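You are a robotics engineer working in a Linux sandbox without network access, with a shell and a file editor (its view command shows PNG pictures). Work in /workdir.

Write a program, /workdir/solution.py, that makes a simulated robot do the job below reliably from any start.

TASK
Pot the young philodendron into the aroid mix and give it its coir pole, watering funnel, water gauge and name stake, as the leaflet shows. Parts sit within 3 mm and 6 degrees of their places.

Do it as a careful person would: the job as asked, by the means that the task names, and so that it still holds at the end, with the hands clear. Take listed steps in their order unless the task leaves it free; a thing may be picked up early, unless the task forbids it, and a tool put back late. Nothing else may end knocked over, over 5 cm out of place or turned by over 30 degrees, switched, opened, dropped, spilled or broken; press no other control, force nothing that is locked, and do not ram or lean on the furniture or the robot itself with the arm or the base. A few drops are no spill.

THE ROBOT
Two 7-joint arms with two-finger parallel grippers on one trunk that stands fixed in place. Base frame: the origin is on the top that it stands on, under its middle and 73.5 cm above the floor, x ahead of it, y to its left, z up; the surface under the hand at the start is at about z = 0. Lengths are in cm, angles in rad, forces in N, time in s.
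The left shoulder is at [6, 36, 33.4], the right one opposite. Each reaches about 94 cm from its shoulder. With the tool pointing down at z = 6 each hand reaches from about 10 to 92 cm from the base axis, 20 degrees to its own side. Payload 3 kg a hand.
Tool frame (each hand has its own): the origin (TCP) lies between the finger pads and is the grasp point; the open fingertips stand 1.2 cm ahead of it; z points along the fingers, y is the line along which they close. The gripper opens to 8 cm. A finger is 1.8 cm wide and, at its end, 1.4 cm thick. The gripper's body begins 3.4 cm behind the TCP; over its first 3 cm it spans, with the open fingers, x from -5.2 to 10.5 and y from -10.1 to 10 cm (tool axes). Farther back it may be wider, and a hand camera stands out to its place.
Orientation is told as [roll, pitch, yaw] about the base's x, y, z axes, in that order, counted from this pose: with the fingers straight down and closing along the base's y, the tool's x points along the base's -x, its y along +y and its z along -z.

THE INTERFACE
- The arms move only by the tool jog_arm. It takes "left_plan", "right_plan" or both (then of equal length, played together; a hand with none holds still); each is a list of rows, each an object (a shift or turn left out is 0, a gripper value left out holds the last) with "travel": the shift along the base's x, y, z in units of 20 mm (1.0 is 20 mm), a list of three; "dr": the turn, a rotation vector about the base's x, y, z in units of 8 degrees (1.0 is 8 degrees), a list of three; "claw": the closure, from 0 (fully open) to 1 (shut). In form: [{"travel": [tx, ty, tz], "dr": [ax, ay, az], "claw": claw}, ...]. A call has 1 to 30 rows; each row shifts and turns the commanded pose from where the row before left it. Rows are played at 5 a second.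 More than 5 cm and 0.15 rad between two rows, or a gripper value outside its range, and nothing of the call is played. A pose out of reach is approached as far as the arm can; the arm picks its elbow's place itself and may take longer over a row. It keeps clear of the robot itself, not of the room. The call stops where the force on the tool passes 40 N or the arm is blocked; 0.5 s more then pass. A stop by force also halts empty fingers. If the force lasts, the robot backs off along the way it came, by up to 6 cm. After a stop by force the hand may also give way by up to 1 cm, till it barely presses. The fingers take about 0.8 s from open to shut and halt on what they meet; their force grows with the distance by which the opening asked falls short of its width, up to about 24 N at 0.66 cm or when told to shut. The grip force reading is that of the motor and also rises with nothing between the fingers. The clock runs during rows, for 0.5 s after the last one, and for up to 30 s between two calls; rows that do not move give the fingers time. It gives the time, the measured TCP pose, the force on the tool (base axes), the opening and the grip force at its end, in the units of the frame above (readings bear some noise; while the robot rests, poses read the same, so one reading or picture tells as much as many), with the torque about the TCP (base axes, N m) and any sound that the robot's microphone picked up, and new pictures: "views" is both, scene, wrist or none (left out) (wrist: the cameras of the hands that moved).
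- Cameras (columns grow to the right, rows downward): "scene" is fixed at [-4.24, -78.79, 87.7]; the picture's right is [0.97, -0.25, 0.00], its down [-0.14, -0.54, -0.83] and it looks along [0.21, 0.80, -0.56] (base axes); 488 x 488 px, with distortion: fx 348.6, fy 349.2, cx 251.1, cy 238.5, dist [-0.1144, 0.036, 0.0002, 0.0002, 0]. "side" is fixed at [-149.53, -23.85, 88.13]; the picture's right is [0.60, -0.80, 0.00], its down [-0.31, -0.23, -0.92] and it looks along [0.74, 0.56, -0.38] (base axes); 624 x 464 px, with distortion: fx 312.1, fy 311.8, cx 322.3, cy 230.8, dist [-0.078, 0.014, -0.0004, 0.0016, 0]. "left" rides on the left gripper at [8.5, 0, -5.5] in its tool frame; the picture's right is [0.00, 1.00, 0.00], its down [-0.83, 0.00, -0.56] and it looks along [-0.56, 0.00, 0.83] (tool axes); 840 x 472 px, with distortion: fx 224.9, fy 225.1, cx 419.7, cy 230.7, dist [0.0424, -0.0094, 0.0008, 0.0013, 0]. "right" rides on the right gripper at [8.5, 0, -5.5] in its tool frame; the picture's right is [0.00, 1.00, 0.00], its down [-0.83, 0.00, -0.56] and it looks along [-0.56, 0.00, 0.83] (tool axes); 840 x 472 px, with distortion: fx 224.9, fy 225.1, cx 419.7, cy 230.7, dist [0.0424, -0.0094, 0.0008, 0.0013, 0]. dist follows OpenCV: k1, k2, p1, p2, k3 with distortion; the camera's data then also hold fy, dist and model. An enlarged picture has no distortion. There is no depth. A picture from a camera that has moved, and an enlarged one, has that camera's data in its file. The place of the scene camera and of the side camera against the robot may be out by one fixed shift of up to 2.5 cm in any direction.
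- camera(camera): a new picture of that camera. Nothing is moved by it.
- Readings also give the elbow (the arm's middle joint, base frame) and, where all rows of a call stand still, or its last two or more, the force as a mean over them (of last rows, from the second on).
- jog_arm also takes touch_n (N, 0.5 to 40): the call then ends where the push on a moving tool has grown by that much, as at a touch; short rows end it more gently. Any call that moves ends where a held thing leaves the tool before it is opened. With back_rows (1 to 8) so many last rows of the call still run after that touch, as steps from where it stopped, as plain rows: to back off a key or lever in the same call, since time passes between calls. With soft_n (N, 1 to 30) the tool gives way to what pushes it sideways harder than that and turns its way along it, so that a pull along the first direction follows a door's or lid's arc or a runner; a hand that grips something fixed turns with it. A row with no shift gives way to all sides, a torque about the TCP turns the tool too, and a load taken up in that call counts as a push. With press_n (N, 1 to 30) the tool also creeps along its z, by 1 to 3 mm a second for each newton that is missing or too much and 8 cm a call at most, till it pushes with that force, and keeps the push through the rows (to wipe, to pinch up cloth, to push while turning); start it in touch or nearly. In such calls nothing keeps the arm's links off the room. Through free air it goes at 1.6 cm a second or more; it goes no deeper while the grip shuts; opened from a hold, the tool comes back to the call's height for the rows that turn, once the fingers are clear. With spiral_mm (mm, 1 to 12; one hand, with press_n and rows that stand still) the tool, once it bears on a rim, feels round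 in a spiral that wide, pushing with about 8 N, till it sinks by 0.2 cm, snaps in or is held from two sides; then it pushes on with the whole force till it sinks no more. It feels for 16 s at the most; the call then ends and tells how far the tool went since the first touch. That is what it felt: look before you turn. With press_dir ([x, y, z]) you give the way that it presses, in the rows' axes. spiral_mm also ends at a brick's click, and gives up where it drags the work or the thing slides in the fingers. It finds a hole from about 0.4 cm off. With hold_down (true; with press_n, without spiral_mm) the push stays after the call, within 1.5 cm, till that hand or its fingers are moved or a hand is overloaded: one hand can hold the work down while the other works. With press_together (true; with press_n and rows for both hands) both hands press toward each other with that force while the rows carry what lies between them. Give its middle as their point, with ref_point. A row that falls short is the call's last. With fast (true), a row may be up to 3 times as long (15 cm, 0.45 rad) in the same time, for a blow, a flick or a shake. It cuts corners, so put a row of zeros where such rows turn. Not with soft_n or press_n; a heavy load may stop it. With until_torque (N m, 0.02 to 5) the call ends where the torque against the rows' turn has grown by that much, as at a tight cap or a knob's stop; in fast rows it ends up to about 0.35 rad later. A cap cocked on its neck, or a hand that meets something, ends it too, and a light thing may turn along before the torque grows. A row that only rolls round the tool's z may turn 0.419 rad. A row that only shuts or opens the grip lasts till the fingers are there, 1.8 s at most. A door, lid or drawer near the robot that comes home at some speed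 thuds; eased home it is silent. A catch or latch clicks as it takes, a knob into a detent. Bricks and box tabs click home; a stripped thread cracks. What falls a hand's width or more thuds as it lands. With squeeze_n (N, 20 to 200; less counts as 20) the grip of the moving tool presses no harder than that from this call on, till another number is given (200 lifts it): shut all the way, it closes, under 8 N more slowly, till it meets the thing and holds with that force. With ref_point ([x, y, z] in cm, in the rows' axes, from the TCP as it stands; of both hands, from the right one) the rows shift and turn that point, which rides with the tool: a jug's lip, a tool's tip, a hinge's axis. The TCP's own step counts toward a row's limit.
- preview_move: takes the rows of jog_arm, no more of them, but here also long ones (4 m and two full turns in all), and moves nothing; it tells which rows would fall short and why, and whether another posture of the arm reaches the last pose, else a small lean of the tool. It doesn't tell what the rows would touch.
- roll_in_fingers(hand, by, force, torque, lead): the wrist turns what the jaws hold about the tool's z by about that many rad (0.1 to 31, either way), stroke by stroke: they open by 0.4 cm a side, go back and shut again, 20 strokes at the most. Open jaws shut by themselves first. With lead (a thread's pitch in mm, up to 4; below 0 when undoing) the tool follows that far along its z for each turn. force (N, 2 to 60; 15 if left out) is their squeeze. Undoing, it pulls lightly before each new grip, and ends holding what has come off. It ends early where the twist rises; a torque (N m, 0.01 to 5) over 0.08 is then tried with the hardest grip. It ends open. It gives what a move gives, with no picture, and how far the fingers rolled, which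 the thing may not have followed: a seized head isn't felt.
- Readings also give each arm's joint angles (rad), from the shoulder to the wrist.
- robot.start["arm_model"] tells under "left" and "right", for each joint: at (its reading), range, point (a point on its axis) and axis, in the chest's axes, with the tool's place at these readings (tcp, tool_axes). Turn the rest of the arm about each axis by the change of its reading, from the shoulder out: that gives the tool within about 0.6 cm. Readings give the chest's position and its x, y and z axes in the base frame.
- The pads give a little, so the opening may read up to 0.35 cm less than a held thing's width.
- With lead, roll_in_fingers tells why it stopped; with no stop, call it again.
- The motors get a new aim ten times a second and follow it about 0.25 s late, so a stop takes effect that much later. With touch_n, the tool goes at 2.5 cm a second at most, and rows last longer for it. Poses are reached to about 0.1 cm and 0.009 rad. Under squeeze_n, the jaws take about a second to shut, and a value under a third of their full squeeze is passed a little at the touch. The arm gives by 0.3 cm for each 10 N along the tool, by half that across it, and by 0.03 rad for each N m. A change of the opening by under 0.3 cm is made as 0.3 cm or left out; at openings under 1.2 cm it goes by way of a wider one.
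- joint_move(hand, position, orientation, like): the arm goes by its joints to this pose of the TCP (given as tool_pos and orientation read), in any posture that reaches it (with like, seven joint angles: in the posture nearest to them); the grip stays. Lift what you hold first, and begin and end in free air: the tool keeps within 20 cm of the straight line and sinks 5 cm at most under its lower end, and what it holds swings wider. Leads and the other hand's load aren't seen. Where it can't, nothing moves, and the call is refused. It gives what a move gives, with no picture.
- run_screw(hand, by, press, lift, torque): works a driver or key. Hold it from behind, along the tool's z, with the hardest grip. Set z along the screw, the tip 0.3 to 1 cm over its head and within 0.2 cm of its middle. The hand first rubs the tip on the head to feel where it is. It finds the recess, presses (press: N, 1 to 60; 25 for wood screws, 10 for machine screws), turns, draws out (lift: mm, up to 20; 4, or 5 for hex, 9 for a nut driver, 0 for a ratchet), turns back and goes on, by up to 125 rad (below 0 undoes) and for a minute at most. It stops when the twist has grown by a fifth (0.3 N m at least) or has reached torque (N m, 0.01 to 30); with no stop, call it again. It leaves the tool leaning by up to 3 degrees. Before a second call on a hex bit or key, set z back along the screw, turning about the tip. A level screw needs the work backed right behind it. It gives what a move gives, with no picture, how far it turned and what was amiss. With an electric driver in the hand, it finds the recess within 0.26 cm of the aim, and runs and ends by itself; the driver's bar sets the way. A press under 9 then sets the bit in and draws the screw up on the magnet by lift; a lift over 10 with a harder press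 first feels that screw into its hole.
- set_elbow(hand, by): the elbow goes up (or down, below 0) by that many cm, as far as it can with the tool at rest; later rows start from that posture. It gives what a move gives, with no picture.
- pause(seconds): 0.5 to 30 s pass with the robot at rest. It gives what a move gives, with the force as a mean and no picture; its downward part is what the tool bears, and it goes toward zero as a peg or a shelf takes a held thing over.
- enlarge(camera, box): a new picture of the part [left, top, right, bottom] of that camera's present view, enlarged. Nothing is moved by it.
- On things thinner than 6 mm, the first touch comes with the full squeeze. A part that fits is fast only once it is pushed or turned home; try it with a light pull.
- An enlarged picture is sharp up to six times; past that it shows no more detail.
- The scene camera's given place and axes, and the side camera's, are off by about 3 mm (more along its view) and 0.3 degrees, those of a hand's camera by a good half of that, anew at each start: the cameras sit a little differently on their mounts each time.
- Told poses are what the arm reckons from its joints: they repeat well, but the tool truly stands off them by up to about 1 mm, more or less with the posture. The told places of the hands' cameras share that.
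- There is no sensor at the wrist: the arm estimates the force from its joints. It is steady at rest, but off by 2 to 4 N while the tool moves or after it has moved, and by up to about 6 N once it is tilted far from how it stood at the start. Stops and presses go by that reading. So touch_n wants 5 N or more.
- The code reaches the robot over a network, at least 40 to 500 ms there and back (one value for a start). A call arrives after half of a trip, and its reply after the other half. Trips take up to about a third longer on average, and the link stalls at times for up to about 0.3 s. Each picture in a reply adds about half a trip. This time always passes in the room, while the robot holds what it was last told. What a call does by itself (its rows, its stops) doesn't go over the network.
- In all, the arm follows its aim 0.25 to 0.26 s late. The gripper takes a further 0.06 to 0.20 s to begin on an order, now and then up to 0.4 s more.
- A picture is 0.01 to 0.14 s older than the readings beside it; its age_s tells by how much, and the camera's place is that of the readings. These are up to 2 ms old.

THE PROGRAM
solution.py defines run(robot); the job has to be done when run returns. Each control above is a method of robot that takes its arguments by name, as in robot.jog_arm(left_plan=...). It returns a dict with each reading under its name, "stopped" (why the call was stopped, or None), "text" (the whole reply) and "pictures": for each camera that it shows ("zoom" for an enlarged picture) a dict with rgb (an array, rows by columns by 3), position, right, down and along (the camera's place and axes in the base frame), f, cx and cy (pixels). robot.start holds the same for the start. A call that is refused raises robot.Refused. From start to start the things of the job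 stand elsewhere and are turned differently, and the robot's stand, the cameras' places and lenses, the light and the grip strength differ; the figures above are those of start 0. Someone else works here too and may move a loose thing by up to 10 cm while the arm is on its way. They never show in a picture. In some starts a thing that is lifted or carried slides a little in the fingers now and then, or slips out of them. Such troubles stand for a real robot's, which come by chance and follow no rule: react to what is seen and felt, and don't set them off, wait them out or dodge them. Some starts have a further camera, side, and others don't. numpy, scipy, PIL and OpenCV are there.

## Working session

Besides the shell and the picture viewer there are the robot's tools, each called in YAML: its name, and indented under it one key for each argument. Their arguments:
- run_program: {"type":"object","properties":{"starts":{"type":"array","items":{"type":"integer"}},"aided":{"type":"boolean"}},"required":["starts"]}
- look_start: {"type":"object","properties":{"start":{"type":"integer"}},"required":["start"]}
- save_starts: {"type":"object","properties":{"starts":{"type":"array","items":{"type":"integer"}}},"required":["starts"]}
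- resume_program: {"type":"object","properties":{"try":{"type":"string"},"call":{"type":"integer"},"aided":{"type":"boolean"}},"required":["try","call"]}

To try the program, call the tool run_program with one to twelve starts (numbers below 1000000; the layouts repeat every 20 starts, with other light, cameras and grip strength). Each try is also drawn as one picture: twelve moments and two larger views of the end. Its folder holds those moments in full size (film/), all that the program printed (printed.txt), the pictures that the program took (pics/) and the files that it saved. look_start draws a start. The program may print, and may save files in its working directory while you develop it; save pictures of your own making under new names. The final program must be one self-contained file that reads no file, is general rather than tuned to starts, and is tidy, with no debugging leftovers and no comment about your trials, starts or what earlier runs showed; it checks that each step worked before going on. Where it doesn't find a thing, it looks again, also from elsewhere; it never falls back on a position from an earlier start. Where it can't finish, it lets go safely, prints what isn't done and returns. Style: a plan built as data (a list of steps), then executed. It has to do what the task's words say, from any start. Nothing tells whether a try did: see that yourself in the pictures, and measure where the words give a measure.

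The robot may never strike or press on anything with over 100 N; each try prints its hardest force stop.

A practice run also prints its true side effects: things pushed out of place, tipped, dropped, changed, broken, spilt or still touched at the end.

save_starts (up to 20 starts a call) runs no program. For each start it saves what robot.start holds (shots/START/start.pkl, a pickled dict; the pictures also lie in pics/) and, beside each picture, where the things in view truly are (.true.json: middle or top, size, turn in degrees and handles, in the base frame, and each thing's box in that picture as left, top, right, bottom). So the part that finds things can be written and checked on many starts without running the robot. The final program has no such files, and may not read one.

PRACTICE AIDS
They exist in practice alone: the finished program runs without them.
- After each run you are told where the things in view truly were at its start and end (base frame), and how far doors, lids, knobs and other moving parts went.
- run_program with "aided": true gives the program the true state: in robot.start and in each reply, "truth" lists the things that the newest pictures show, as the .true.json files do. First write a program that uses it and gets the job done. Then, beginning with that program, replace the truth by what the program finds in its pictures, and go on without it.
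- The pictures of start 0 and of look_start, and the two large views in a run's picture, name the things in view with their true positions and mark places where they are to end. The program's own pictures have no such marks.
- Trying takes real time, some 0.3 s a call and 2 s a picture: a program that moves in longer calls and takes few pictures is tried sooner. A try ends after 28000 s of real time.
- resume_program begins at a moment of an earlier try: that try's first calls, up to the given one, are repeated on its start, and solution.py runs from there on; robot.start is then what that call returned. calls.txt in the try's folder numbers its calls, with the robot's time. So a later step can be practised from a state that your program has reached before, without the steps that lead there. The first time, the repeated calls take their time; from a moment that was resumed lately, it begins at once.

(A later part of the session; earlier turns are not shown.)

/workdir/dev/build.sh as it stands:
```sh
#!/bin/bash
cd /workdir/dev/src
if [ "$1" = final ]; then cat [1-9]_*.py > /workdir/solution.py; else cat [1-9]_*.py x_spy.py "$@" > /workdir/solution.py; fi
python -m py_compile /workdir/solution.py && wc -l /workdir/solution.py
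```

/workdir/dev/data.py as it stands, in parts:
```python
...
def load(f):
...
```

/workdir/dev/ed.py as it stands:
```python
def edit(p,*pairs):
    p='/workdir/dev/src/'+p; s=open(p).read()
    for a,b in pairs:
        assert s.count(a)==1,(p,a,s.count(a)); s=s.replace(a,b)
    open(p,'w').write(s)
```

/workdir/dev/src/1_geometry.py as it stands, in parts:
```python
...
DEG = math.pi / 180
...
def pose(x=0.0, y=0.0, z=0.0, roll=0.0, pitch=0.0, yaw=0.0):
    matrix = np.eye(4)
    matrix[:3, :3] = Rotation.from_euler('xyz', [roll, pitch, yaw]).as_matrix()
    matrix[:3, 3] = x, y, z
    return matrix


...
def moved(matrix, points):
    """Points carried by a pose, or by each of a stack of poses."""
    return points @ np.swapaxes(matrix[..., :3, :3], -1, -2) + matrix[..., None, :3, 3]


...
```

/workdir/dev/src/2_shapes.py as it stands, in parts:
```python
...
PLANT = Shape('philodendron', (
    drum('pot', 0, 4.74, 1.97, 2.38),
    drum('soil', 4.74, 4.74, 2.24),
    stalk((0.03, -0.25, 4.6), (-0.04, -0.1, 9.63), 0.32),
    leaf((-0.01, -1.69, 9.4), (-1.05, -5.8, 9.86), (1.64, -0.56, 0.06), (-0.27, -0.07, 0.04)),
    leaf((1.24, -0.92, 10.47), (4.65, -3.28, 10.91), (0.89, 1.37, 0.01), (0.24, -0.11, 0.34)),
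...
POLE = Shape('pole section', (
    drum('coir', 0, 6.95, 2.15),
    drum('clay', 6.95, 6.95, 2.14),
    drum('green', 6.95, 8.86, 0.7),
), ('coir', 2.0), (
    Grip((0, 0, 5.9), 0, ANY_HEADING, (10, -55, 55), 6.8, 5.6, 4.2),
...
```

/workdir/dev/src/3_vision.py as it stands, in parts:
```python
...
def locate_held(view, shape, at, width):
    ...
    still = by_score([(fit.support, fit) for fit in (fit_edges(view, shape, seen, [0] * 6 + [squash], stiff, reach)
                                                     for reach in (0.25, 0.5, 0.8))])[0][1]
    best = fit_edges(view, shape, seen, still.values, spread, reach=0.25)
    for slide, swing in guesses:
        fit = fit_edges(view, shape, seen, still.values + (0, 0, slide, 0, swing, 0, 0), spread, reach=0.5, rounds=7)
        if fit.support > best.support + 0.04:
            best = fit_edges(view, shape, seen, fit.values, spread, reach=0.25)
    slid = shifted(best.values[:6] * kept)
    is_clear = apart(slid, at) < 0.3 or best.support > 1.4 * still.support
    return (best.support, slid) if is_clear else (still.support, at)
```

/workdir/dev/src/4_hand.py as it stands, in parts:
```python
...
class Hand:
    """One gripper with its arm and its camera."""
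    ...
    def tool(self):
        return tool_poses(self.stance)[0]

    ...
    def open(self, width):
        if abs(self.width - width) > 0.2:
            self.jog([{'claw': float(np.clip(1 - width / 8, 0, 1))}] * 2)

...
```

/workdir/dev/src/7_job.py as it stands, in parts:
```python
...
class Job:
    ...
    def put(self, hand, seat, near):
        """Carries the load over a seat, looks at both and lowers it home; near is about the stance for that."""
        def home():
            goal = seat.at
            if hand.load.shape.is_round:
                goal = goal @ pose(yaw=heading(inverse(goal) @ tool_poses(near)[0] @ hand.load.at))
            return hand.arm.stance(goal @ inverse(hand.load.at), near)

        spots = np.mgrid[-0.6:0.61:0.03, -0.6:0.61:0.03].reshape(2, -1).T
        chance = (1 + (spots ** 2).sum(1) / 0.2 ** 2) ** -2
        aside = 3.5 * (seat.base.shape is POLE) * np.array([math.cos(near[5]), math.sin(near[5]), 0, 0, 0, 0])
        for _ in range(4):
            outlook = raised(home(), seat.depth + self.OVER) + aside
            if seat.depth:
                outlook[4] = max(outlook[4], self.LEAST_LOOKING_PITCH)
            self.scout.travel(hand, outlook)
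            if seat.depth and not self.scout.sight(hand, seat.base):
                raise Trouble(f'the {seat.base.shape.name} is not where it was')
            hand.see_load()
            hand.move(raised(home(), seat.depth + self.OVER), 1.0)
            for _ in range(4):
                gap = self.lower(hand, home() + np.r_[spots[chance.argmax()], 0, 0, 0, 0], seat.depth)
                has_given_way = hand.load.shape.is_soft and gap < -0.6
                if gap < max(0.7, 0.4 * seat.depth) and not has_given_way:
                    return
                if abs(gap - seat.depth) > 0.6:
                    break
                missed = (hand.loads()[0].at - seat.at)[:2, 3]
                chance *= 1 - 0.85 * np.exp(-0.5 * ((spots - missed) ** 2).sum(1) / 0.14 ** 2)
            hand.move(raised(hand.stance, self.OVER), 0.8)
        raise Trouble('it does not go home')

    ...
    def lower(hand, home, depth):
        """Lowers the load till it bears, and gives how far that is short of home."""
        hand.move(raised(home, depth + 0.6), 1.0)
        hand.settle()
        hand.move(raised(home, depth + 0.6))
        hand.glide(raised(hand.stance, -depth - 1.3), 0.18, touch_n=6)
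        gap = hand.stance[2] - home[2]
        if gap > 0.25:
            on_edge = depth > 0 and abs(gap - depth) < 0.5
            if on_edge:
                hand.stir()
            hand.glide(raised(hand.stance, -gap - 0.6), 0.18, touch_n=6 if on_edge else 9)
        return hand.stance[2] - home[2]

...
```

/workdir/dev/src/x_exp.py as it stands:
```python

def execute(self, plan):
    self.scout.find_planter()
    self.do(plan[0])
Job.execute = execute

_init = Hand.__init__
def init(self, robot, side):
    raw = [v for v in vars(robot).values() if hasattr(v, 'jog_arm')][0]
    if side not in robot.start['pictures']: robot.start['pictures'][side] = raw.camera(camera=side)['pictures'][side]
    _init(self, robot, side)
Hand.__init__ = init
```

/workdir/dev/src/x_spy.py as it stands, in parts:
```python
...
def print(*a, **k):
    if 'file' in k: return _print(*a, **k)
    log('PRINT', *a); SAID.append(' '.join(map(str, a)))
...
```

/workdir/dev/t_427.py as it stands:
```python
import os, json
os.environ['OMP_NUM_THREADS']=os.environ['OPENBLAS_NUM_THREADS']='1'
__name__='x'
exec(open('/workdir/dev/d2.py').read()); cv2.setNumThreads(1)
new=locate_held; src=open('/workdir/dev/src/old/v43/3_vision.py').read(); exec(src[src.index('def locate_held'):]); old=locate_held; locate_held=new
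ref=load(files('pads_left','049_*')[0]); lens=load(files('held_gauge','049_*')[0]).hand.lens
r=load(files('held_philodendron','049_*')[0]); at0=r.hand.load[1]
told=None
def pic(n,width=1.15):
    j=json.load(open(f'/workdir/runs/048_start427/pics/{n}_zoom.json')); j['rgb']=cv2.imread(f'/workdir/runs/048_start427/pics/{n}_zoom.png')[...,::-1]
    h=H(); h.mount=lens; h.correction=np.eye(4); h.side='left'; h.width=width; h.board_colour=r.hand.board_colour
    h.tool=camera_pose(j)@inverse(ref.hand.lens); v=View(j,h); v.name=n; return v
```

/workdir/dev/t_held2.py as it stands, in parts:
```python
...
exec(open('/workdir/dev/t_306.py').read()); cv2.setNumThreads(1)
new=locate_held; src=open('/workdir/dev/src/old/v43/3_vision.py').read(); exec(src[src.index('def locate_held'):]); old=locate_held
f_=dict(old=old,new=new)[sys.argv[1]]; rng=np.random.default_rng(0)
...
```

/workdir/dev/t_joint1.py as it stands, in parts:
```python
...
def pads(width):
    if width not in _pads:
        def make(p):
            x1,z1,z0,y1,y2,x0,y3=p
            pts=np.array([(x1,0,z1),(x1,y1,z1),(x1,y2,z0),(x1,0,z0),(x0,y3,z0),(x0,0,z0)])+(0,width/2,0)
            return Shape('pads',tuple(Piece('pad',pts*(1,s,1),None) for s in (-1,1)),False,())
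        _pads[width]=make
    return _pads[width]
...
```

```bash
cd /workdir && python - <<'E'
exec(open('dev/ed.py').read())
edit('3_vision.py', ("best.support > 1.4 * still.support", "best.support > 1.25 * still.support"))
edit('7_job.py', ('''        """Carries the load over a seat, looks at both and lowers it home; near is about the stance for that."""
''', '''        """Carries the load over a seat, looks at both and lowers it home; near is about the stance for that.

        After a miss the likeliest other spot is tried. A soft load has more play, and swings farther between the pads.
        """
'''), ("""        spots = np.mgrid[-0.6:0.61:0.03, -0.6:0.61:0.03].reshape(2, -1).T
        chance = (1 + (spots ** 2).sum(1) / 0.2 ** 2) ** -2
        aside = 3.5 * (seat.base.shape is POLE) * np.array([math.cos(near[5]), math.sin(near[5]), 0, 0, 0, 0])
""", """        axes = pose(yaw=near[5])[:2, :2]
        play, scatter = (0.25, (0.8, 0.3)) if hand.load.shape.is_soft else (0.14, (0.2, 0.2))
        spots = play * np.mgrid[-5:5.1:0.2, -5:5.1:0.2].reshape(2, -1).T
        chance = (1 + ((spots @ axes / scatter) ** 2).sum(1)) ** -2
        aside = 3.5 * (seat.base.shape is POLE) * np.r_[axes[:, 0], 0, 0, 0, 0]
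"""), ("/ 0.14 ** 2)", "/ play ** 2)"), ('''        """Lowers the load till it bears, and gives how far that is short of home."""
''', '''        """Lowers the load till it bears, and gives how far that is short of home. A soft one isn't eased off an edge."""
'''), ("""        if gap > 0.25:
            on_edge = depth > 0 and abs(gap - depth) < 0.5
            if on_edge:
""", """        on_edge = depth > 0 and abs(gap - depth) < 0.5
        if gap > 0.25 and not (on_edge and hand.load.shape.is_soft):
            if on_edge:
"""))
E
awk 'length>120' dev/src/[1-7]_*.py
cat > /tmp/t.py <<'E'
exec(open('/workdir/dev/t_427.py').read())
for play,scatter in ((0.25,(0.8,0.3)),(0.14,(0.2,0.2))):
    axes=pose(yaw=0.0)[:2,:2]; spots = play * np.mgrid[-5:5.1:0.2, -5:5.1:0.2].reshape(2, -1).T
    chance = (1 + ((spots @ axes / scatter) ** 2).sum(1)) ** -2; out=[]
    for _ in range(12):
        m=spots[chance.argmax()]; out.append(m.round(2).tolist()); chance *= 1 - 0.85 * np.exp(-0.5 * ((spots - m) ** 2).sum(1) / play ** 2)
    print(out)
v=pic('059'); s,a=new(v,PLANT,at0,2.6); print(s, moved(v.hand.tool@a,np.array([(-0.33,-1.83,7.6)])))
E
python /tmp/t.py; sed -i 's/^import random; t0.*/sys.exit()/' dev/t_held2.py; python dev/t_held2.py new
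```

```text
        """Lowers the load till it bears, and gives how far that is short of home. A soft one isn't eased off an edge."""
[[0.0, 0.0], [0.4, 0.0], [-0.4, 0.0], [-0.75, 0.0], [0.75, 0.0], [0.1, -0.2], [-0.15, 0.25], [1.15, 0.0], [-1.15, 0.0], [0.35, 0.3], [-0.35, -0.3], [0.55, -0.3]]
[[0.0, 0.0], [-0.08, 0.08], [0.08, -0.11], [0.14, 0.14], [-0.14, -0.14], [0.25, -0.06], [-0.11, 0.25], [-0.28, 0.03], [0.03, -0.31], [0.14, 0.31], [-0.28, -0.25], [0.28, -0.28]]
0.5066257184310126 [[24.79  3.76 20.22]]
failed 86 gross 0 /12 support 0.42
failed 96 gross 0 /12 support 0.43
```

```bash
cd /workdir && python - <<'E'
exec(open('dev/ed.py').read())
edit('7_job.py', ("""Lowers the load till it bears, and gives how far that is short of home. A soft one isn't eased off an edge.""", """Lowers the load till it bears, eases a rigid one past an edge, and gives how far it is short of home."""))
E
awk 'length>120' dev/src/[1-7]_*.py
cat > dev/src/x_blind.py <<'E'

def blind(self):
    if not hasattr(self, 'wrong'):
        rng = np.random.default_rng(int(abs(self.tool[0, 3] * 1e3)))
        self.wrong = rng.choice((-1, 1)) * rng.uniform(2.5, 4.5) * DEG
        print('wrong swing %.1f' % (self.wrong / DEG))
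    self.load.at = pose(pitch=self.wrong) @ self.as_taken
    return 0
Hand.see_load = blind
E
dev/build.sh x_exp.py x_blind.py
```

```text
1899 /workdir/solution.py
```

run_program:
  starts: [0,1,3,7,9,12]
  aided: true

```text
start 0: the program ran to its end; ended at 180 s after 104 calls; force stops 0; side effects: none; picture: runs/054_start0/film.png
truly, at the start (base frame, cm): young philodendron middle [38.5, 20.4, 8.5], turned 165.0 degrees; coir pole section middle [36.5, -17.2, 5.4], turned 131.0 degrees; coir pole section middle [48.5, -24.5, 5.4], turned 71.0 degrees; coir pole section middle [49.0, -4.8, 5.4], turned -92.0 degrees; watering funnel middle [38.8, -30.0, 3.3], turned -170.0 degrees; water gauge middle [48.5, 39.6, 4.8], turned -157.0 degrees; bamboo name stake middle [43.1, 33.5, 4.9], turned -90.0 degrees; leaflet middle [66.2, 7.3, 13.3], turned -91.0 degrees; glazed planter middle [35.0, 3.5, 6.4], turned -90.0 degrees; work board middle [36.2, 3.5, 1.8], turned -90.0 degrees
truly, at the end (base frame, cm): young philodendron middle [51.1, 24.9, 4.1], turned -68.0 degrees; coir pole section middle [36.5, -17.2, 5.4], turned 131.0 degrees; coir pole section middle [48.5, -24.5, 5.4], turned 71.0 degrees; coir pole section middle [49.0, -4.8, 5.4], turned -92.0 degrees; watering funnel middle [38.8, -30.0, 3.3], turned -170.0 degrees; water gauge middle [48.5, 39.6, 4.8], turned -157.0 degrees; bamboo name stake middle [43.1, 33.5, 4.9], turned -90.0 degrees
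2 troubles; Not fitted: philodendron, water gauge, name stake, first pole section, second pole section, third pole section, funnel. calls 104 t 179.5 cpu 24

start 1: the program ran to its end; ended at 88 s after 62 calls; force stops 0; side effects: none; picture: runs/054_start1/film.png
truly, at the start (base frame, cm): young philodendron middle [31.9, 11.8, 8.5], turned 131.0 degrees; coir pole section middle [50.7, -14.9, 5.4], turned 141.0 degrees; coir pole section middle [48.8, -35.4, 5.4], turned 96.0 degrees; coir pole section middle [47.9, -27.5, 5.4], turned -80.0 degrees; watering funnel middle [29.8, -46.4, 3.3], turned -129.0 degrees; water gauge middle [42.0, 25.0, 4.8], turned -133.0 degrees; bamboo name stake middle [43.1, 18.5, 4.9], turned -90.0 degrees; leaflet middle [65.6, -12.7, 13.3], turned -88.0 degrees; glazed planter middle [35.0, -11.5, 6.4], turned -90.0 degrees; work board middle [36.2, -11.5, 1.8], turned -90.0 degrees
truly, at the end (base frame, cm): young philodendron middle [30.1, -11.2, 14.1], turned -91.0 degrees; coir pole section middle [50.7, -14.9, 5.4], turned 141.0 degrees; coir pole section middle [48.8, -35.4, 5.4], turned 96.0 degrees; coir pole section middle [47.9, -27.5, 5.4], turned -80.0 degrees; watering funnel middle [29.8, -46.4, 3.3], turned -129.0 degrees; water gauge middle [42.0, 25.0, 4.8], turned -133.0 degrees; bamboo name stake middle [43.1, 18.5, 4.9], turned -90.0 degrees
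1 troubles; Not fitted: water gauge, name stake, first pole section, second pole section, third pole section, funnel. calls 62 t 87.6 cpu 7

start 3: the program ran to its end; ended at 99 s after 55 calls; force stops 0; side effects: none; picture: runs/054_start3/film.png
truly, at the start (base frame, cm): young philodendron middle [35.5, 21.1, 8.5], turned -88.0 degrees; coir pole section middle [34.0, -11.8, 5.4], turned -117.0 degrees; coir pole section middle [25.3, -29.7, 5.4], turned -21.0 degrees; coir pole section middle [44.8, -15.1, 5.4], turned -92.0 degrees; watering funnel middle [41.1, -28.1, 3.3], turned -152.0 degrees; water gauge middle [46.7, 17.0, 4.8], turned -168.0 degrees; bamboo name stake middle [38.1, 33.5, 4.9], turned -90.0 degrees; leaflet middle [60.1, 13.0, 13.3], turned -89.0 degrees; glazed planter middle [30.0, 3.5, 6.4], turned -90.0 degrees
truly, at the end (base frame, cm): young philodendron middle [25.1, 3.9, 14.1], turned -90.0 degrees; coir pole section middle [34.0, -11.8, 5.4], turned -117.0 degrees; coir pole section middle [25.3, -29.7, 5.4], turned -21.0 degrees; coir pole section middle [44.8, -15.1, 5.4], turned -92.0 degrees; watering funnel middle [41.1, -28.1, 3.3], turned -152.0 degrees; water gauge middle [46.7, 17.0, 4.8], turned -168.0 degrees; bamboo name stake middle [38.1, 33.5, 4.9], turned -90.0 degrees
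1 troubles; Not fitted: water gauge, name stake, first pole section, second pole section, third pole section, funnel. calls 55 t 99.2 cpu 7

start 7: the program ran to its end; ended at 91 s after 64 calls; force stops 0; side effects: none; picture: runs/054_start7/film.png
truly, at the start (base frame, cm): young philodendron middle [37.1, 22.9, 8.5], turned 104.0 degrees; coir pole section middle [28.0, -10.0, 5.4], turned 110.0 degrees; coir pole section middle [28.4, -25.4, 5.4], turned 127.0 degrees; coir pole section middle [36.6, -12.0, 5.4], turned 152.0 degrees; watering funnel middle [36.7, -30.1, 3.3], turned 97.0 degrees; bamboo name stake middle [38.1, 33.5, 4.9], turned -90.0 degrees; leaflet middle [60.7, 3.0, 13.3], turned -93.0 degrees
truly, at the end (base frame, cm): young philodendron middle [25.1, 3.8, 14.1], turned -92.0 degrees; coir pole section middle [28.0, -10.0, 5.4], turned 110.0 degrees; coir pole section middle [28.4, -25.4, 5.4], turned 127.0 degrees; coir pole section middle [36.6, -12.0, 5.4], turned 152.0 degrees; watering funnel middle [36.7, -30.1, 3.3], turned 97.0 degrees; bamboo name stake middle [38.1, 33.5, 4.9], turned -90.0 degrees
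1 troubles; Not fitted: water gauge, name stake, first pole section, second pole section, third pole section, funnel. calls 64 t 90.8 cpu 7

start 9: the program ran to its end; ended at 110 s after 66 calls; force stops 0; side effects: none; picture: runs/054_start9/film.png
truly, at the start (base frame, cm): young philodendron middle [37.1, 20.0, 8.5], turned 17.0 degrees; coir pole section middle [41.0, -13.0, 5.4], turned -29.0 degrees; coir pole section middle [42.6, -21.8, 5.4], turned 113.0 degrees; coir pole section middle [31.3, -11.6, 5.4], turned 88.0 degrees; watering funnel middle [35.5, -29.8, 3.3], turned -153.0 degrees; water gauge middle [34.2, 31.9, 4.8], turned -112.0 degrees; bamboo name stake middle [38.1, 33.5, 4.9], turned -90.0 degrees; leaflet middle [60.8, 5.6, 13.3], turned -89.0 degrees; glazed planter middle [30.0, 3.5, 6.4], turned -90.0 degrees; work board middle [31.2, 3.5, 1.8], turned -90.0 degrees
truly, at the end (base frame, cm): young philodendron middle [25.0, 3.9, 14.1], turned -93.0 degrees; coir pole section middle [41.0, -13.0, 5.4], turned -29.0 degrees; coir pole section middle [42.6, -21.8, 5.4], turned 113.0 degrees; coir pole section middle [31.3, -11.6, 5.4], turned 88.0 degrees; watering funnel middle [35.5, -29.8, 3.3], turned -153.0 degrees; water gauge middle [34.2, 31.9, 4.8], turned -112.0 degrees; bamboo name stake middle [38.1, 33.5, 4.9], turned -90.0 degrees
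1 troubles; Not fitted: water gauge, name stake, first pole section, second pole section, third pole section, funnel. calls 66 t 110.2 cpu 7

start 12: the program ran to its end; ended at 118 s after 81 calls; force stops 0; side effects: none; picture: runs/054_start12/film.png
truly, at the start (base frame, cm): young philodendron middle [26.1, 20.7, 8.5], turned 109.0 degrees; coir pole section middle [44.9, -10.6, 5.4], turned -158.0 degrees; coir pole section middle [23.4, -20.6, 5.4], turned -179.0 degrees; coir pole section middle [25.6, -10.4, 5.4], turned 54.0 degrees; watering funnel middle [41.1, -27.9, 3.3], turned -16.0 degrees; water gauge middle [43.4, 41.0, 4.8], turned 4.0 degrees; bamboo name stake middle [38.1, 33.5, 4.9], turned -90.0 degrees; leaflet middle [60.7, 3.8, 13.3], turned -91.0 degrees; glazed planter middle [30.0, 3.5, 6.4], turned -90.0 degrees
truly, at the end (base frame, cm): young philodendron middle [25.1, 3.9, 14.1], turned -93.0 degrees; coir pole section middle [44.9, -10.6, 5.4], turned -158.0 degrees; coir pole section middle [23.4, -20.6, 5.4], turned -179.0 degrees; coir pole section middle [25.6, -10.4, 5.4], turned 54.0 degrees; watering funnel middle [41.1, -27.9, 3.3], turned -16.0 degrees; water gauge middle [43.4, 41.0, 4.8], turned 4.0 degrees; bamboo name stake middle [38.1, 33.5, 4.9], turned -90.0 degrees
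1 troubles; Not fitted: water gauge, name stake, first pole section, second pole section, third pole section, funnel. calls 81 t 118.2 cpu 10
```

```bash
cd /workdir && cp dev/final_v44.py solution.py && R=$(ls runs | tail -1 | cut -c1-3) && for d in runs/${R}_*; do echo $d; grep -h "PRINT\|LOWER\|limit at 40\|misfit" $d/log.txt | cut -c1-170; done
```

```text
runs/054_start0
[27 p4] PRINT philodendron: it is no longer where it was
[100 p13] PRINT Stopped: Hopeless('no philodendron was found').
[104 p13] PRINT Not fitted: philodendron, water gauge, name stake, first pole section, second pole section, third pole section, funnel.
runs/054_start1
[35 p6] PRINT wrong swing -2.8
[47 p7] LOWER philodendron gap 2.79 [-0.06 -0.04]
[51 p7] LOWER philodendron gap 2.83 [0.08 0.  ]
[54 p7] LOWER philodendron gap -0.04 [0.02 0.02]
[58 p8] SIGHT philodendron True [ 31.99 -11.59   6.45] err [ 0.04 -0.03 -0.05] tilt 0.2/0 yaw -90.5/-91.0 misfit 0.29
[62 p8] PRINT Not fitted: water gauge, name stake, first pole section, second pole section, third pole section, funnel.
runs/054_start12
[49 p8] PRINT wrong swing 2.9
[60 p9] LOWER philodendron gap 2.94 [0.   0.08]
[64 p9] LOWER philodendron gap 2.96 [-0.02  0.02]
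[68 p9] LOWER philodendron gap 2.90 [-0.04  0.01]
[72 p9] LOWER philodendron gap 0.09 [ 0.06 -0.02]
[76 p10] SIGHT philodendron True [26.94  3.43  6.5 ] err [-0.01 -0.04 -0.01] tilt 0.2/0 yaw -92.9/-93.0 misfit 0.76
[81 p10] PRINT Not fitted: water gauge, name stake, first pole section, second pole section, third pole section, funnel.
runs/054_start3
[36 p6] PRINT wrong swing -2.6
[47 p7] LOWER philodendron gap -0.01 [-0.02 -0.  ]
[51 p8] SIGHT philodendron True [26.68  3.53  6.39] err [-0.11 -0.01 -0.09] tilt 1.0/0 yaw -90.1/-90.0 misfit 0.20
[55 p8] PRINT Not fitted: water gauge, name stake, first pole section, second pole section, third pole section, funnel.
runs/054_start7
[35 p6] PRINT wrong swing -3.7
[47 p7] LOWER philodendron gap 2.78 [-0.04 -0.07]
[51 p7] LOWER philodendron gap 2.82 [ 0.09 -0.09]
[55 p7] LOWER philodendron gap -0.06 [ 0.03 -0.03]
[59 p8] SIGHT philodendron True [26.95  3.44  6.51] err [0.04 0.05 0.01] tilt 0.1/0 yaw -92.2/-92.0 misfit 0.57
[64 p8] PRINT Not fitted: water gauge, name stake, first pole section, second pole section, third pole section, funnel.
runs/054_start9
[35 p6] PRINT wrong swing 3.7
[46 p7] LOWER philodendron gap 2.96 [ 0.03 -0.07]
[50 p7] LOWER philodendron gap 3.00 [-0.04 -0.07]
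[54 p7] LOWER philodendron gap 2.93 [-0.02 -0.06]
[58 p7] LOWER philodendron gap 0.14 [-0.07  0.  ]
[62 p8] SIGHT philodendron True [26.86  3.42  6.5 ] err [ 0.03 -0.05 -0.01] tilt 0.1/0 yaw -93.0/-93.0 misfit 0.76
[66 p8] PRINT Not fitted: water gauge, name stake, first pole section, second pole section, third pole section, funnel.
```

```bash
cd /workdir && dev/L 054_start0 15 104 200 | grep -v "^\[.*jog" | head -60; dev/L 054_start0 18 30 160 | grep jog; ls runs/054_start0 | grep png; python - <<'E'
import pickle,glob
for f in sorted(glob.glob('/workdir/runs/054_start0/d*.pkl')):
    d=pickle.load(open(f,'rb')); print(f[-28:], [(t['centre'],t['yaw'],t['tilt']) for t in d['truth'] if 'philo' in t['name']])
E
```

```text
[19 p3] stock 1.6s 
[19 p3] GRASP 0s left philodendron tilt 0 at [38.52 20.32  8.45] grip 0 [38. 20. 15.] [-0. 10. 88.] -> planter0 [30.  3. 20.] [  -0.   10. -168.]
[27 p4] SIGHT philodendron False [37.74 18.75  0.89] err [-12.58  -4.46   4.39] tilt 0.0/90 yaw 165.6/-68.0 
[27 p4] PRINT philodendron: it is no longer where it was
[35 p5] stock 2.5s 
[45 p6] calibrated True [ 8.33  0.01 -5.34]
[48 p7] stock 1.1s 
[57 p8] stock 2.3s 
[65 p9] stock 1.1s 
[74 p10] stock 3.4s 
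[83 p11] stock 2.1s 
[91 p12] stock 2.3s 
[100 p13] stock 1.3s 
[100 p13] PRINT Stopped: Hopeless('no philodendron was found').
[104 p13] PRINT Not fitted: philodendron, water gauge, name stake, first pole section, second pole section, third pole section, funnel.
[21 p3] jog l 20 [37.97 21.37 31.01] [-0.4 10.  87.5] w 7.99 F [1.2, -1.0, 0.8] 
[22 p3] jog l 6 [37.94 21.23 20.55] [ 0.2  9.9 87.4] w 7.99 F [-0.8, -0.9, -0.2] 
[23 p3] jog l 2 [37.93 21.23 20.55] [ 0.2  9.9 87.4] w 4.4 F [-0.8, -0.9, -0.1] 
[28 p4] jog l 8 [38.01 22.27 26.46] [ 0.2  9.9 87.4] w 4.4 F [-0.7, -1.6, 0.3] 
[30 p4] jog l 4 [37.91 22.26 29.89] [ 0.2  9.9 87.4] w 4.4 F [-0.2, -1.5, -0.6] 
d001_pads_left.png
d002_survey_left.png
d003_survey_left.png
d004_sight_philodendron.png
d005_survey_left.png
d006_pads_right.png
d007_survey_right.png
d008_survey_left.png
d009_survey_right.png
d010_survey_left.png
d011_survey_right.png
d012_survey_left.png
d013_survey_right.png
film.png
54_start0/d001_pads_left.pkl [([38.5, 20.4, 8.5], 165.0, 0)]
_start0/d002_survey_left.pkl [([38.5, 20.4, 8.5], 165.0, 0)]
_start0/d003_survey_left.pkl [([38.5, 20.4, 8.5], 165.0, 0)]
/d004_sight_philodendron.pkl [([51.1, 24.9, 4.1], -68.0, 90)]
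_start0/d005_survey_left.pkl [([51.1, 24.9, 4.1], -68.0, 90)]
4_start0/d006_pads_right.pkl [([51.1, 24.9, 4.1], -68.0, 90)]
start0/d007_survey_right.pkl [([51.1, 24.9, 4.1], -68.0, 90)]
_start0/d008_survey_left.pkl [([51.1, 24.9, 4.1], -68.0, 90)]
start0/d009_survey_right.pkl [([51.1, 24.9, 4.1], -68.0, 90)]
_start0/d010_survey_left.pkl [([51.1, 24.9, 4.1], -68.0, 90)]
start0/d011_survey_right.pkl [([51.1, 24.9, 4.1], -68.0, 90)]
_start0/d012_survey_left.pkl [([51.1, 24.9, 4.1], -68.0, 90)]
start0/d013_survey_right.pkl [([51.1, 24.9, 4.1], -68.0, 90)]
```

```bash
cd /workdir && cat dev/src/6_scout.py; sed -n 286,318p dev/src/3_vision.py
```

```text
# ---------------------------------------------------------------- finding the things

SURE_NEAR, SURE_AFAR, SURE_SEATED, BEYOND_DOUBT = 0.17, 0.235, 0.27, 0.36
LOOSE_SHAPES = (PLANT, POLE, FUNNEL, REST, HOLDER, GAUGE)


def doubt(shift=0.4, height=0.03, lean=0.0, turn=0.1):
    """How far a pose may be out, along and about the base's axes."""
    return shift, shift, height, lean, lean, turn


def usual_doubt(thing):
    if thing.shape is PLANTER or thing.shape is HOLDER:
        return doubt(turn=0.03)
    if thing.is_sunk:
        return doubt(0.15, turn=0.05)
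    return doubt(height=0.2, lean=0.1) if thing.leans else doubt()


def confirm(view, shape, at, spread, reach=0.35):
    """Refines a pose and gives it with a measure of how sure it is that the shape is there."""
    support, at = locate(view, shape, at, spread, reach)
    return support * math.sqrt(max(0, view.match(shape, at, 0.1)[0])), at


def stake_in(view, holder):
    """How sure it is that the stake stands in its holder, where it may lean to either side."""
    return max(confirm(view, STAKE.above(HOLDER_DEPTH), holder.at @ IN_HOLDER @ pose(roll=lean),
                       doubt(0.1, lean=0.04, turn=0.03))[0] for lean in (0, -0.05, 0.05))


class Scout:
    """Takes the hands about, one at a time, and keeps the bench's record true by their cameras.

    Places are for the left hand and mirrored for the right; stations are counted from the planter.
    """

    PARKED = (38, 56, 38)
    OVERVIEWS = ((46, 8, 36), (54, 24, 40), (36, 24, 40))
    SEARCH_STATIONS = ((17, 23, 31), (0, 33, 30), (22, 12, 38), (-6, 16, 38))
    REVIEW_STATIONS = ((5, 20, 44), (14, 16, 44), (0, 28, 40))

    def __init__(self, robot):
        self.hands = [Hand(robot, side) for side in ('left', 'right')]
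        self.bench = Bench()
        self.stations = deque(self.SEARCH_STATIONS)

    def follow(self, hand, goal):
        """Takes a hand to a goal by the first route that its arm can follow, and tells whether there was one."""
        route = next(filter(hand.can_follow, self.bench.routes(hand, goal)), [])
        for stance in route:
            hand.move(stance)
        return bool(route)

    def park(self, hand):
        goal = np.r_[np.multiply(self.PARKED, (1, hand.outward, 1)), 0, 0, 0]
        if gulf(goal, hand.stance) > 1 and not self.follow(hand, goal):
            hand.unwind(goal)

    def travel(self, hand, goal):
        for other in self.hands:
            if other is not hand:
                self.park(other)
        if not self.follow(hand, goal):
            self.park(hand)
            if not self.follow(hand, goal):
                hand.shunned.append(goal)
                raise Trouble(f'the {hand.side} hand finds no way there')

    def look(self, hand, points):
        view = hand.look(points)
        view.cover(self.bench.fitted.values()).learn_board_colour(self.bench.top())
        return view

    def look_down(self, hand, place, area):
        """A picture of an area from a place, with the camera looking straight down."""
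        stance = np.r_[place, 0, math.acos(hand.lens[2, 2]), 0]
        while self.bench.board and self.bench.strain(hand, stance[None], 8)[0] > 0.5 and stance[2] < 50:
            stance = raised(stance, 3)
        self.travel(hand, stance)
        if not hand.calibrated:
            hand.calibrate()
        hand.open(8)
        return self.look(hand, area)

    def overviews(self, hands):
        """Pictures of the whole bench."""
        for x, y, z in self.OVERVIEWS:
            for hand in hands:
                with contextlib.suppress(Trouble):
                    yield self.look_down(hand, (x, y * hand.outward, z), lattice((10, -70, 0), (70, 70, 0), 99))

    def round_trip(self, stations, hands, area):
        """Pictures from stations round the planter; area(hand) gives the points to take in."""
        for ahead, aside, height in stations:
            for hand in hands:
                x, y = self.bench.planter.at[:2, 3]
                with contextlib.suppress(Trouble):
                    yield self.look_down(hand, (x + ahead, y + aside * hand.outward, height), area(hand))

    def find_planter(self):
        bench = self.bench
        for view in self.overviews(self.hands):
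            for spot in view.spots(*PLANTER.mark, BOARD_THICKNESS)[:4]:
                at = next(search(view, PLANTER, spot, lambda _: BOARD_THICKNESS))[1]
                sure, at = confirm(view, PLANTER, at, doubt())
                if sure > SURE_NEAR:
                    bench.shift(bench.fitted.setdefault('planter', Thing(PLANTER, at)), at)
                    if not bench.board:
                        at = view.match(BOARD, at, 6.0)[1]
                        bench.board = Thing(BOARD, locate(view, BOARD, at, doubt(1.0, 0, turn=0.25), 1.5)[1])
                    self.take_stock(view)
                    return
        raise Hopeless('the planter was not found')

    def find_leaflet(self, view):
        """Places the leaflet behind the board, if a picture shows a corner of its foot."""
        guesses = [self.bench.board.at @ pose(aside, 19.5, -BOARD_THICKNESS) for aside in range(-12, 13, 2)]
        sure, at = by_score(confirm(view, LEAFLET, guess, doubt(1.5, 0, turn=0.05), 1.5) for guess in guesses)[0]
        if sure > SURE_AFAR and view.shows(moved(at, LEAFLET.points[::2] * (1.1, 1, 1))):
            self.bench.leaflet = Thing(LEAFLET, at)

    def identify(self, view, shape, spot, fallen):
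        """How sure it is that a shape stands, or lies, at a spot of a picture, and its pose there."""
        sure, at = by_score(confirm(view, shape, at, usual_doubt(Thing(shape, at))) if score > 0.16 else (0.0, at)
                            for score, at in search(view, shape, spot, self.bench.floor, fallen))[0]
        if fallen:
            return sure - 0.04, at
        if shape.falls and SURE_AFAR < sure < BEYOND_DOUBT:
            return by_score([(sure, at), self.identify(view, shape, spot, True)])[0]
        return sure, at

    def spot(self, view, shape, most, fallen=False):
        """So many things of a shape as a picture shows best on the bench, standing or fallen.

        What has nearly the table's colour can be told only well within the board.
        """
        bench, found = self.bench, []
        margin = 1.8 if shape.mark[0] in ('wood', 'bamboo') else -14
        for spot in view.spots(*shape.mark, bench.level)[:8] if most else []:
            point = view.ray(spot, bench.level + 2)
            if bench.on_board(point, margin) and view.shows(point[None]):
                sure, at = self.identify(view, shape, spot, fallen)
                thing = Thing(shape, at)
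                is_plain = bench.on_board(thing.middle, margin) and view.shows(thing.points) >= 0.75 * thing.fallen
                if sure > SURE_AFAR and is_plain:
                    found.append((sure, thing))
                    view = view.cover([thing])
        return [thing for _, thing in by_score(found)[:most]]

    def take_stock(self, view, wanted=None):
        """Brings the list of loose things up to date, and gives those of the wanted shape that show."""
        def missing(shape, things):
            there = sum(thing.shape is shape for thing in [*things, *bench.fitted.values()])
            return max(0, max(1, sum(step.shape is shape for step in PLAN)) - there)

        bench, seen = self.bench, []
        parts = [part for part in bench.fitted.values() if part.seat]
        view = view.cover([Thing(PLANTER_TOP, bench.planter.at), *parts])
        if not bench.leaflet:
            self.find_leaflet(view)
        for shape in LOOSE_SHAPES:
            seen += self.spot(view.cover(seen), shape, missing(shape, seen))
        for holder in [thing for thing in seen if thing.shape is HOLDER and missing(STAKE, seen)]:
            if holder.at[:3, 0] @ bench.board.at[:3, 0] < 0:
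                holder.at = holder.at @ pose(yaw=math.pi)
            if stake_in(view, holder) > SURE_AFAR:
                seen.append(Thing(STAKE, holder.at @ IN_HOLDER, Seat(holder, IN_HOLDER, HOLDER_DEPTH)))
        if wanted:
            seen += self.spot(view.cover(seen), wanted, missing(wanted, seen), fallen=True)
        view = view.cover(seen)
        hidden = [old for old in bench.loose if view.shows(old.points) < 0.7 or not old.shape.grips]
        bench.loose = list(seen)
        for old in hidden:
            is_distinct = all(apart(old.at, new.at) > 3 for new in seen if new.shape is old.shape)
            if is_distinct and missing(old.shape, bench.loose):
                bench.loose.append(old)
        return [thing for thing in seen if thing.shape is wanted]

    def find(self, shape):
        """Loose things of a shape, freshly seen; it looks first on the side where one last was."""
        def own_side(hand):
            return lattice((-18, -2, 0), (25, 48, 0), 99) * (1, hand.outward, 1) + middle * (1, 1, 0)

        middle = self.bench.planter.middle
        last = [thing.middle[1] - middle[1] for thing in self.bench.loose if thing.shape is shape]
        hands = sorted(self.hands, key=lambda hand: -hand.outward * np.mean(last) if last else abs(hand.stance[1]))
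        for view in self.round_trip(self.stations, hands, own_side):
            found = self.take_stock(view, shape)
            if found:
                return found
        raise Hopeless(f'no {shape.name} was found')

    def recognise(self, view, thing, spread=None):
        """Corrects a thing's pose by a picture, and tells whether it is there."""
        shape, eye = thing.showing, view.camera[:3, 3]
        others = [other for other in self.bench.things() if other.is_sunk and other is not thing]
        view = view.cover([other for other in others if other.hides(thing, eye)] + view.hand.loads())
        guesses = [thing.seat.at, thing.at] if thing.is_sunk else [thing.at, view.match(shape, thing.at, 1.2)[1]]
        guesses += [thing.at @ pose(yaw=turn) for turn in (-0.1, 0.1, -0.2, 0.2) if thing.shape is PLANT]
        sure, at = 0.0, thing.at
        for guess in guesses:
            trial = confirm(view, shape, guess, spread or usual_doubt(thing))
            sure, at = trial if trial[0] > sure + 0.02 else (sure, at)
        is_there = sure > (SURE_SEATED if thing.is_sunk else SURE_NEAR)
        if is_there:
            self.bench.shift(thing, at)
        return is_there

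    def sight(self, hand, thing, spread=None):
        """Looks at a thing from where the hand is. What stands in the holder is placed by that."""
        if thing.is_sunk and thing.seat.base.shape is HOLDER:
            holder = thing.seat.base
            view = self.look(hand, np.r_[thing.points, holder.points])
            return self.recognise(view, holder) and stake_in(view, holder) > SURE_NEAR
        return self.recognise(self.look(hand, moved(thing.at, thing.showing.points)), thing, spread)

    def review(self, parts):
        """Looks from all sides till some parts have been seen on their seats, and forgets those that aren't.

        A part that bears another one counts as seen with it.
        """
        def area(_):
            return np.concatenate([thing.points for thing in self.bench.fitted.values()])

        for view in self.round_trip(self.REVIEW_STATIONS, sorted(self.hands, key=lambda h: abs(h.stance[1])), area):
            if not self.recognise(view, self.bench.planter):
                self.find_planter()
                continue
            for part in parts[::-1]:
                if part in parts and self.recognise(view, part, doubt(0.2, 0.05, 0.01, 0.05)):
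                    while part in parts:
                        parts.remove(part)
                        part = part.seat.base
            if not parts:
                return
        for part in parts:
            self.bench.remove(part)
def search(view, shape, spot, floor, fallen=False):
    """The likeliest poses, with their scores, for a standing or fallen shape whose mark shows at a spot."""
    marked = np.concatenate([piece.points for piece in shape.pieces if piece.colour == shape.mark[0]])
    level = floor(view.ray(spot, shape.mark[1]))
    trials = []
    for side, angle in shape.falls if fallen else [(0, 0)]:
        ring = []
        for yaw in ANY_HEADING if angle % 180 or not shape.is_round else [0]:
            at = grounded(shape, pose(pitch=angle * DEG, yaw=yaw * DEG) @ pose(yaw=-side * DEG), lambda _: level)
            mark = moved(at, marked).mean(0)
            ring.append(view.match(shape, pose(*(view.ray(spot, mark[2]) - mark)) @ at, 1.0 + shape.mark[1] * 0.6))
        peaks = [trial for i, trial in enumerate(ring) if trial[0] >= max(ring[i - 1][0], ring[i + 1 - len(ring)][0])]
        trials += by_score(peaks)[:3 if fallen else 1]
    for _, at in by_score(trials)[:4]:
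        may_lean = fallen and (shape.is_soft or np.ptp(floor(moved(at, shape.skin))) > 0)
        axes = np.eye(3) if may_lean else np.eye(3)[2:] * (fallen or not shape.is_round)
        best = view.match(shape, grounded(shape, at, floor), 0.8)
        for step in (10, 10, 5, 5, 2.5) if fallen else (7, 3.5):
            for turn in np.r_[axes, -axes] * step * DEG:
                best = by_score([best, view.match(shape, grounded(shape, turned(shape, best[1], turn), floor), 0.8)])[0]
        yield best


def locate(view, shape, at, spread, reach=0.35):
    """Refines a pose by the edges; spread is its doubt along and about the base's axes."""
    foot = pose(*at[:3, 3])
    rest = inverse(foot) @ at
    if shape.is_round and tilt(at) < 10 * DEG:
        spread = (*spread[:5], 0)
    fit = fit_edges(view, shape, lambda values: inverse(view.camera) @ foot @ nudge(values) @ rest,
                    np.zeros(6), np.maximum(spread, 1e-4), reach)
    return fit.support, foot @ nudge(fit.values) @ rest
```

```bash
cd /workdir && python - <<'E'
import cv2, numpy as np
ims=[]
for n in ('d003_survey_left','d004_sight_philodendron','d005_survey_left','d008_survey_left','d010_survey_left','d012_survey_left'):
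    im=cv2.imread(f'runs/054_start0/{n}.png'); s=min(760/im.shape[1],470/im.shape[0]); im=cv2.resize(im,None,fx=s,fy=s,interpolation=cv2.INTER_AREA)
    c=np.zeros((470,760,3),np.uint8); c[:im.shape[0],:im.shape[1]]=im; cv2.putText(c,n,(5,25),0,0.7,(0,255,255),2); ims.append(c)
cv2.imwrite('/tmp/m0.png',np.vstack([np.hstack(ims[i:i+2]) for i in (0,2,4)]))
E
dev/L 054_start0 19 27 220
```

```text
[19 p3] stock 1.6s 
[19 p3] GRASP 0s left philodendron tilt 0 at [38.52 20.32  8.45] grip 0 [38. 20. 15.] [-0. 10. 88.] -> planter0 [30.  3. 20.] [  -0.   10. -168.]
[21 p3] jog l 20 [37.97 21.37 31.01] [-0.4 10.  87.5] w 7.99 F [1.2, -1.0, 0.8] 
[22 p3] jog l 6 [37.94 21.23 20.55] [ 0.2  9.9 87.4] w 7.99 F [-0.8, -0.9, -0.2] 
[23 p3] jog l 2 [37.93 21.23 20.55] [ 0.2  9.9 87.4] w 4.4 F [-0.8, -0.9, -0.1] 
[27 p4] SIGHT philodendron False [37.74 18.75  0.89] err [-12.58  -4.46   4.39] tilt 0.0/90 yaw 165.6/-68.0 
[27 p4] PRINT philodendron: it is no longer where it was
```

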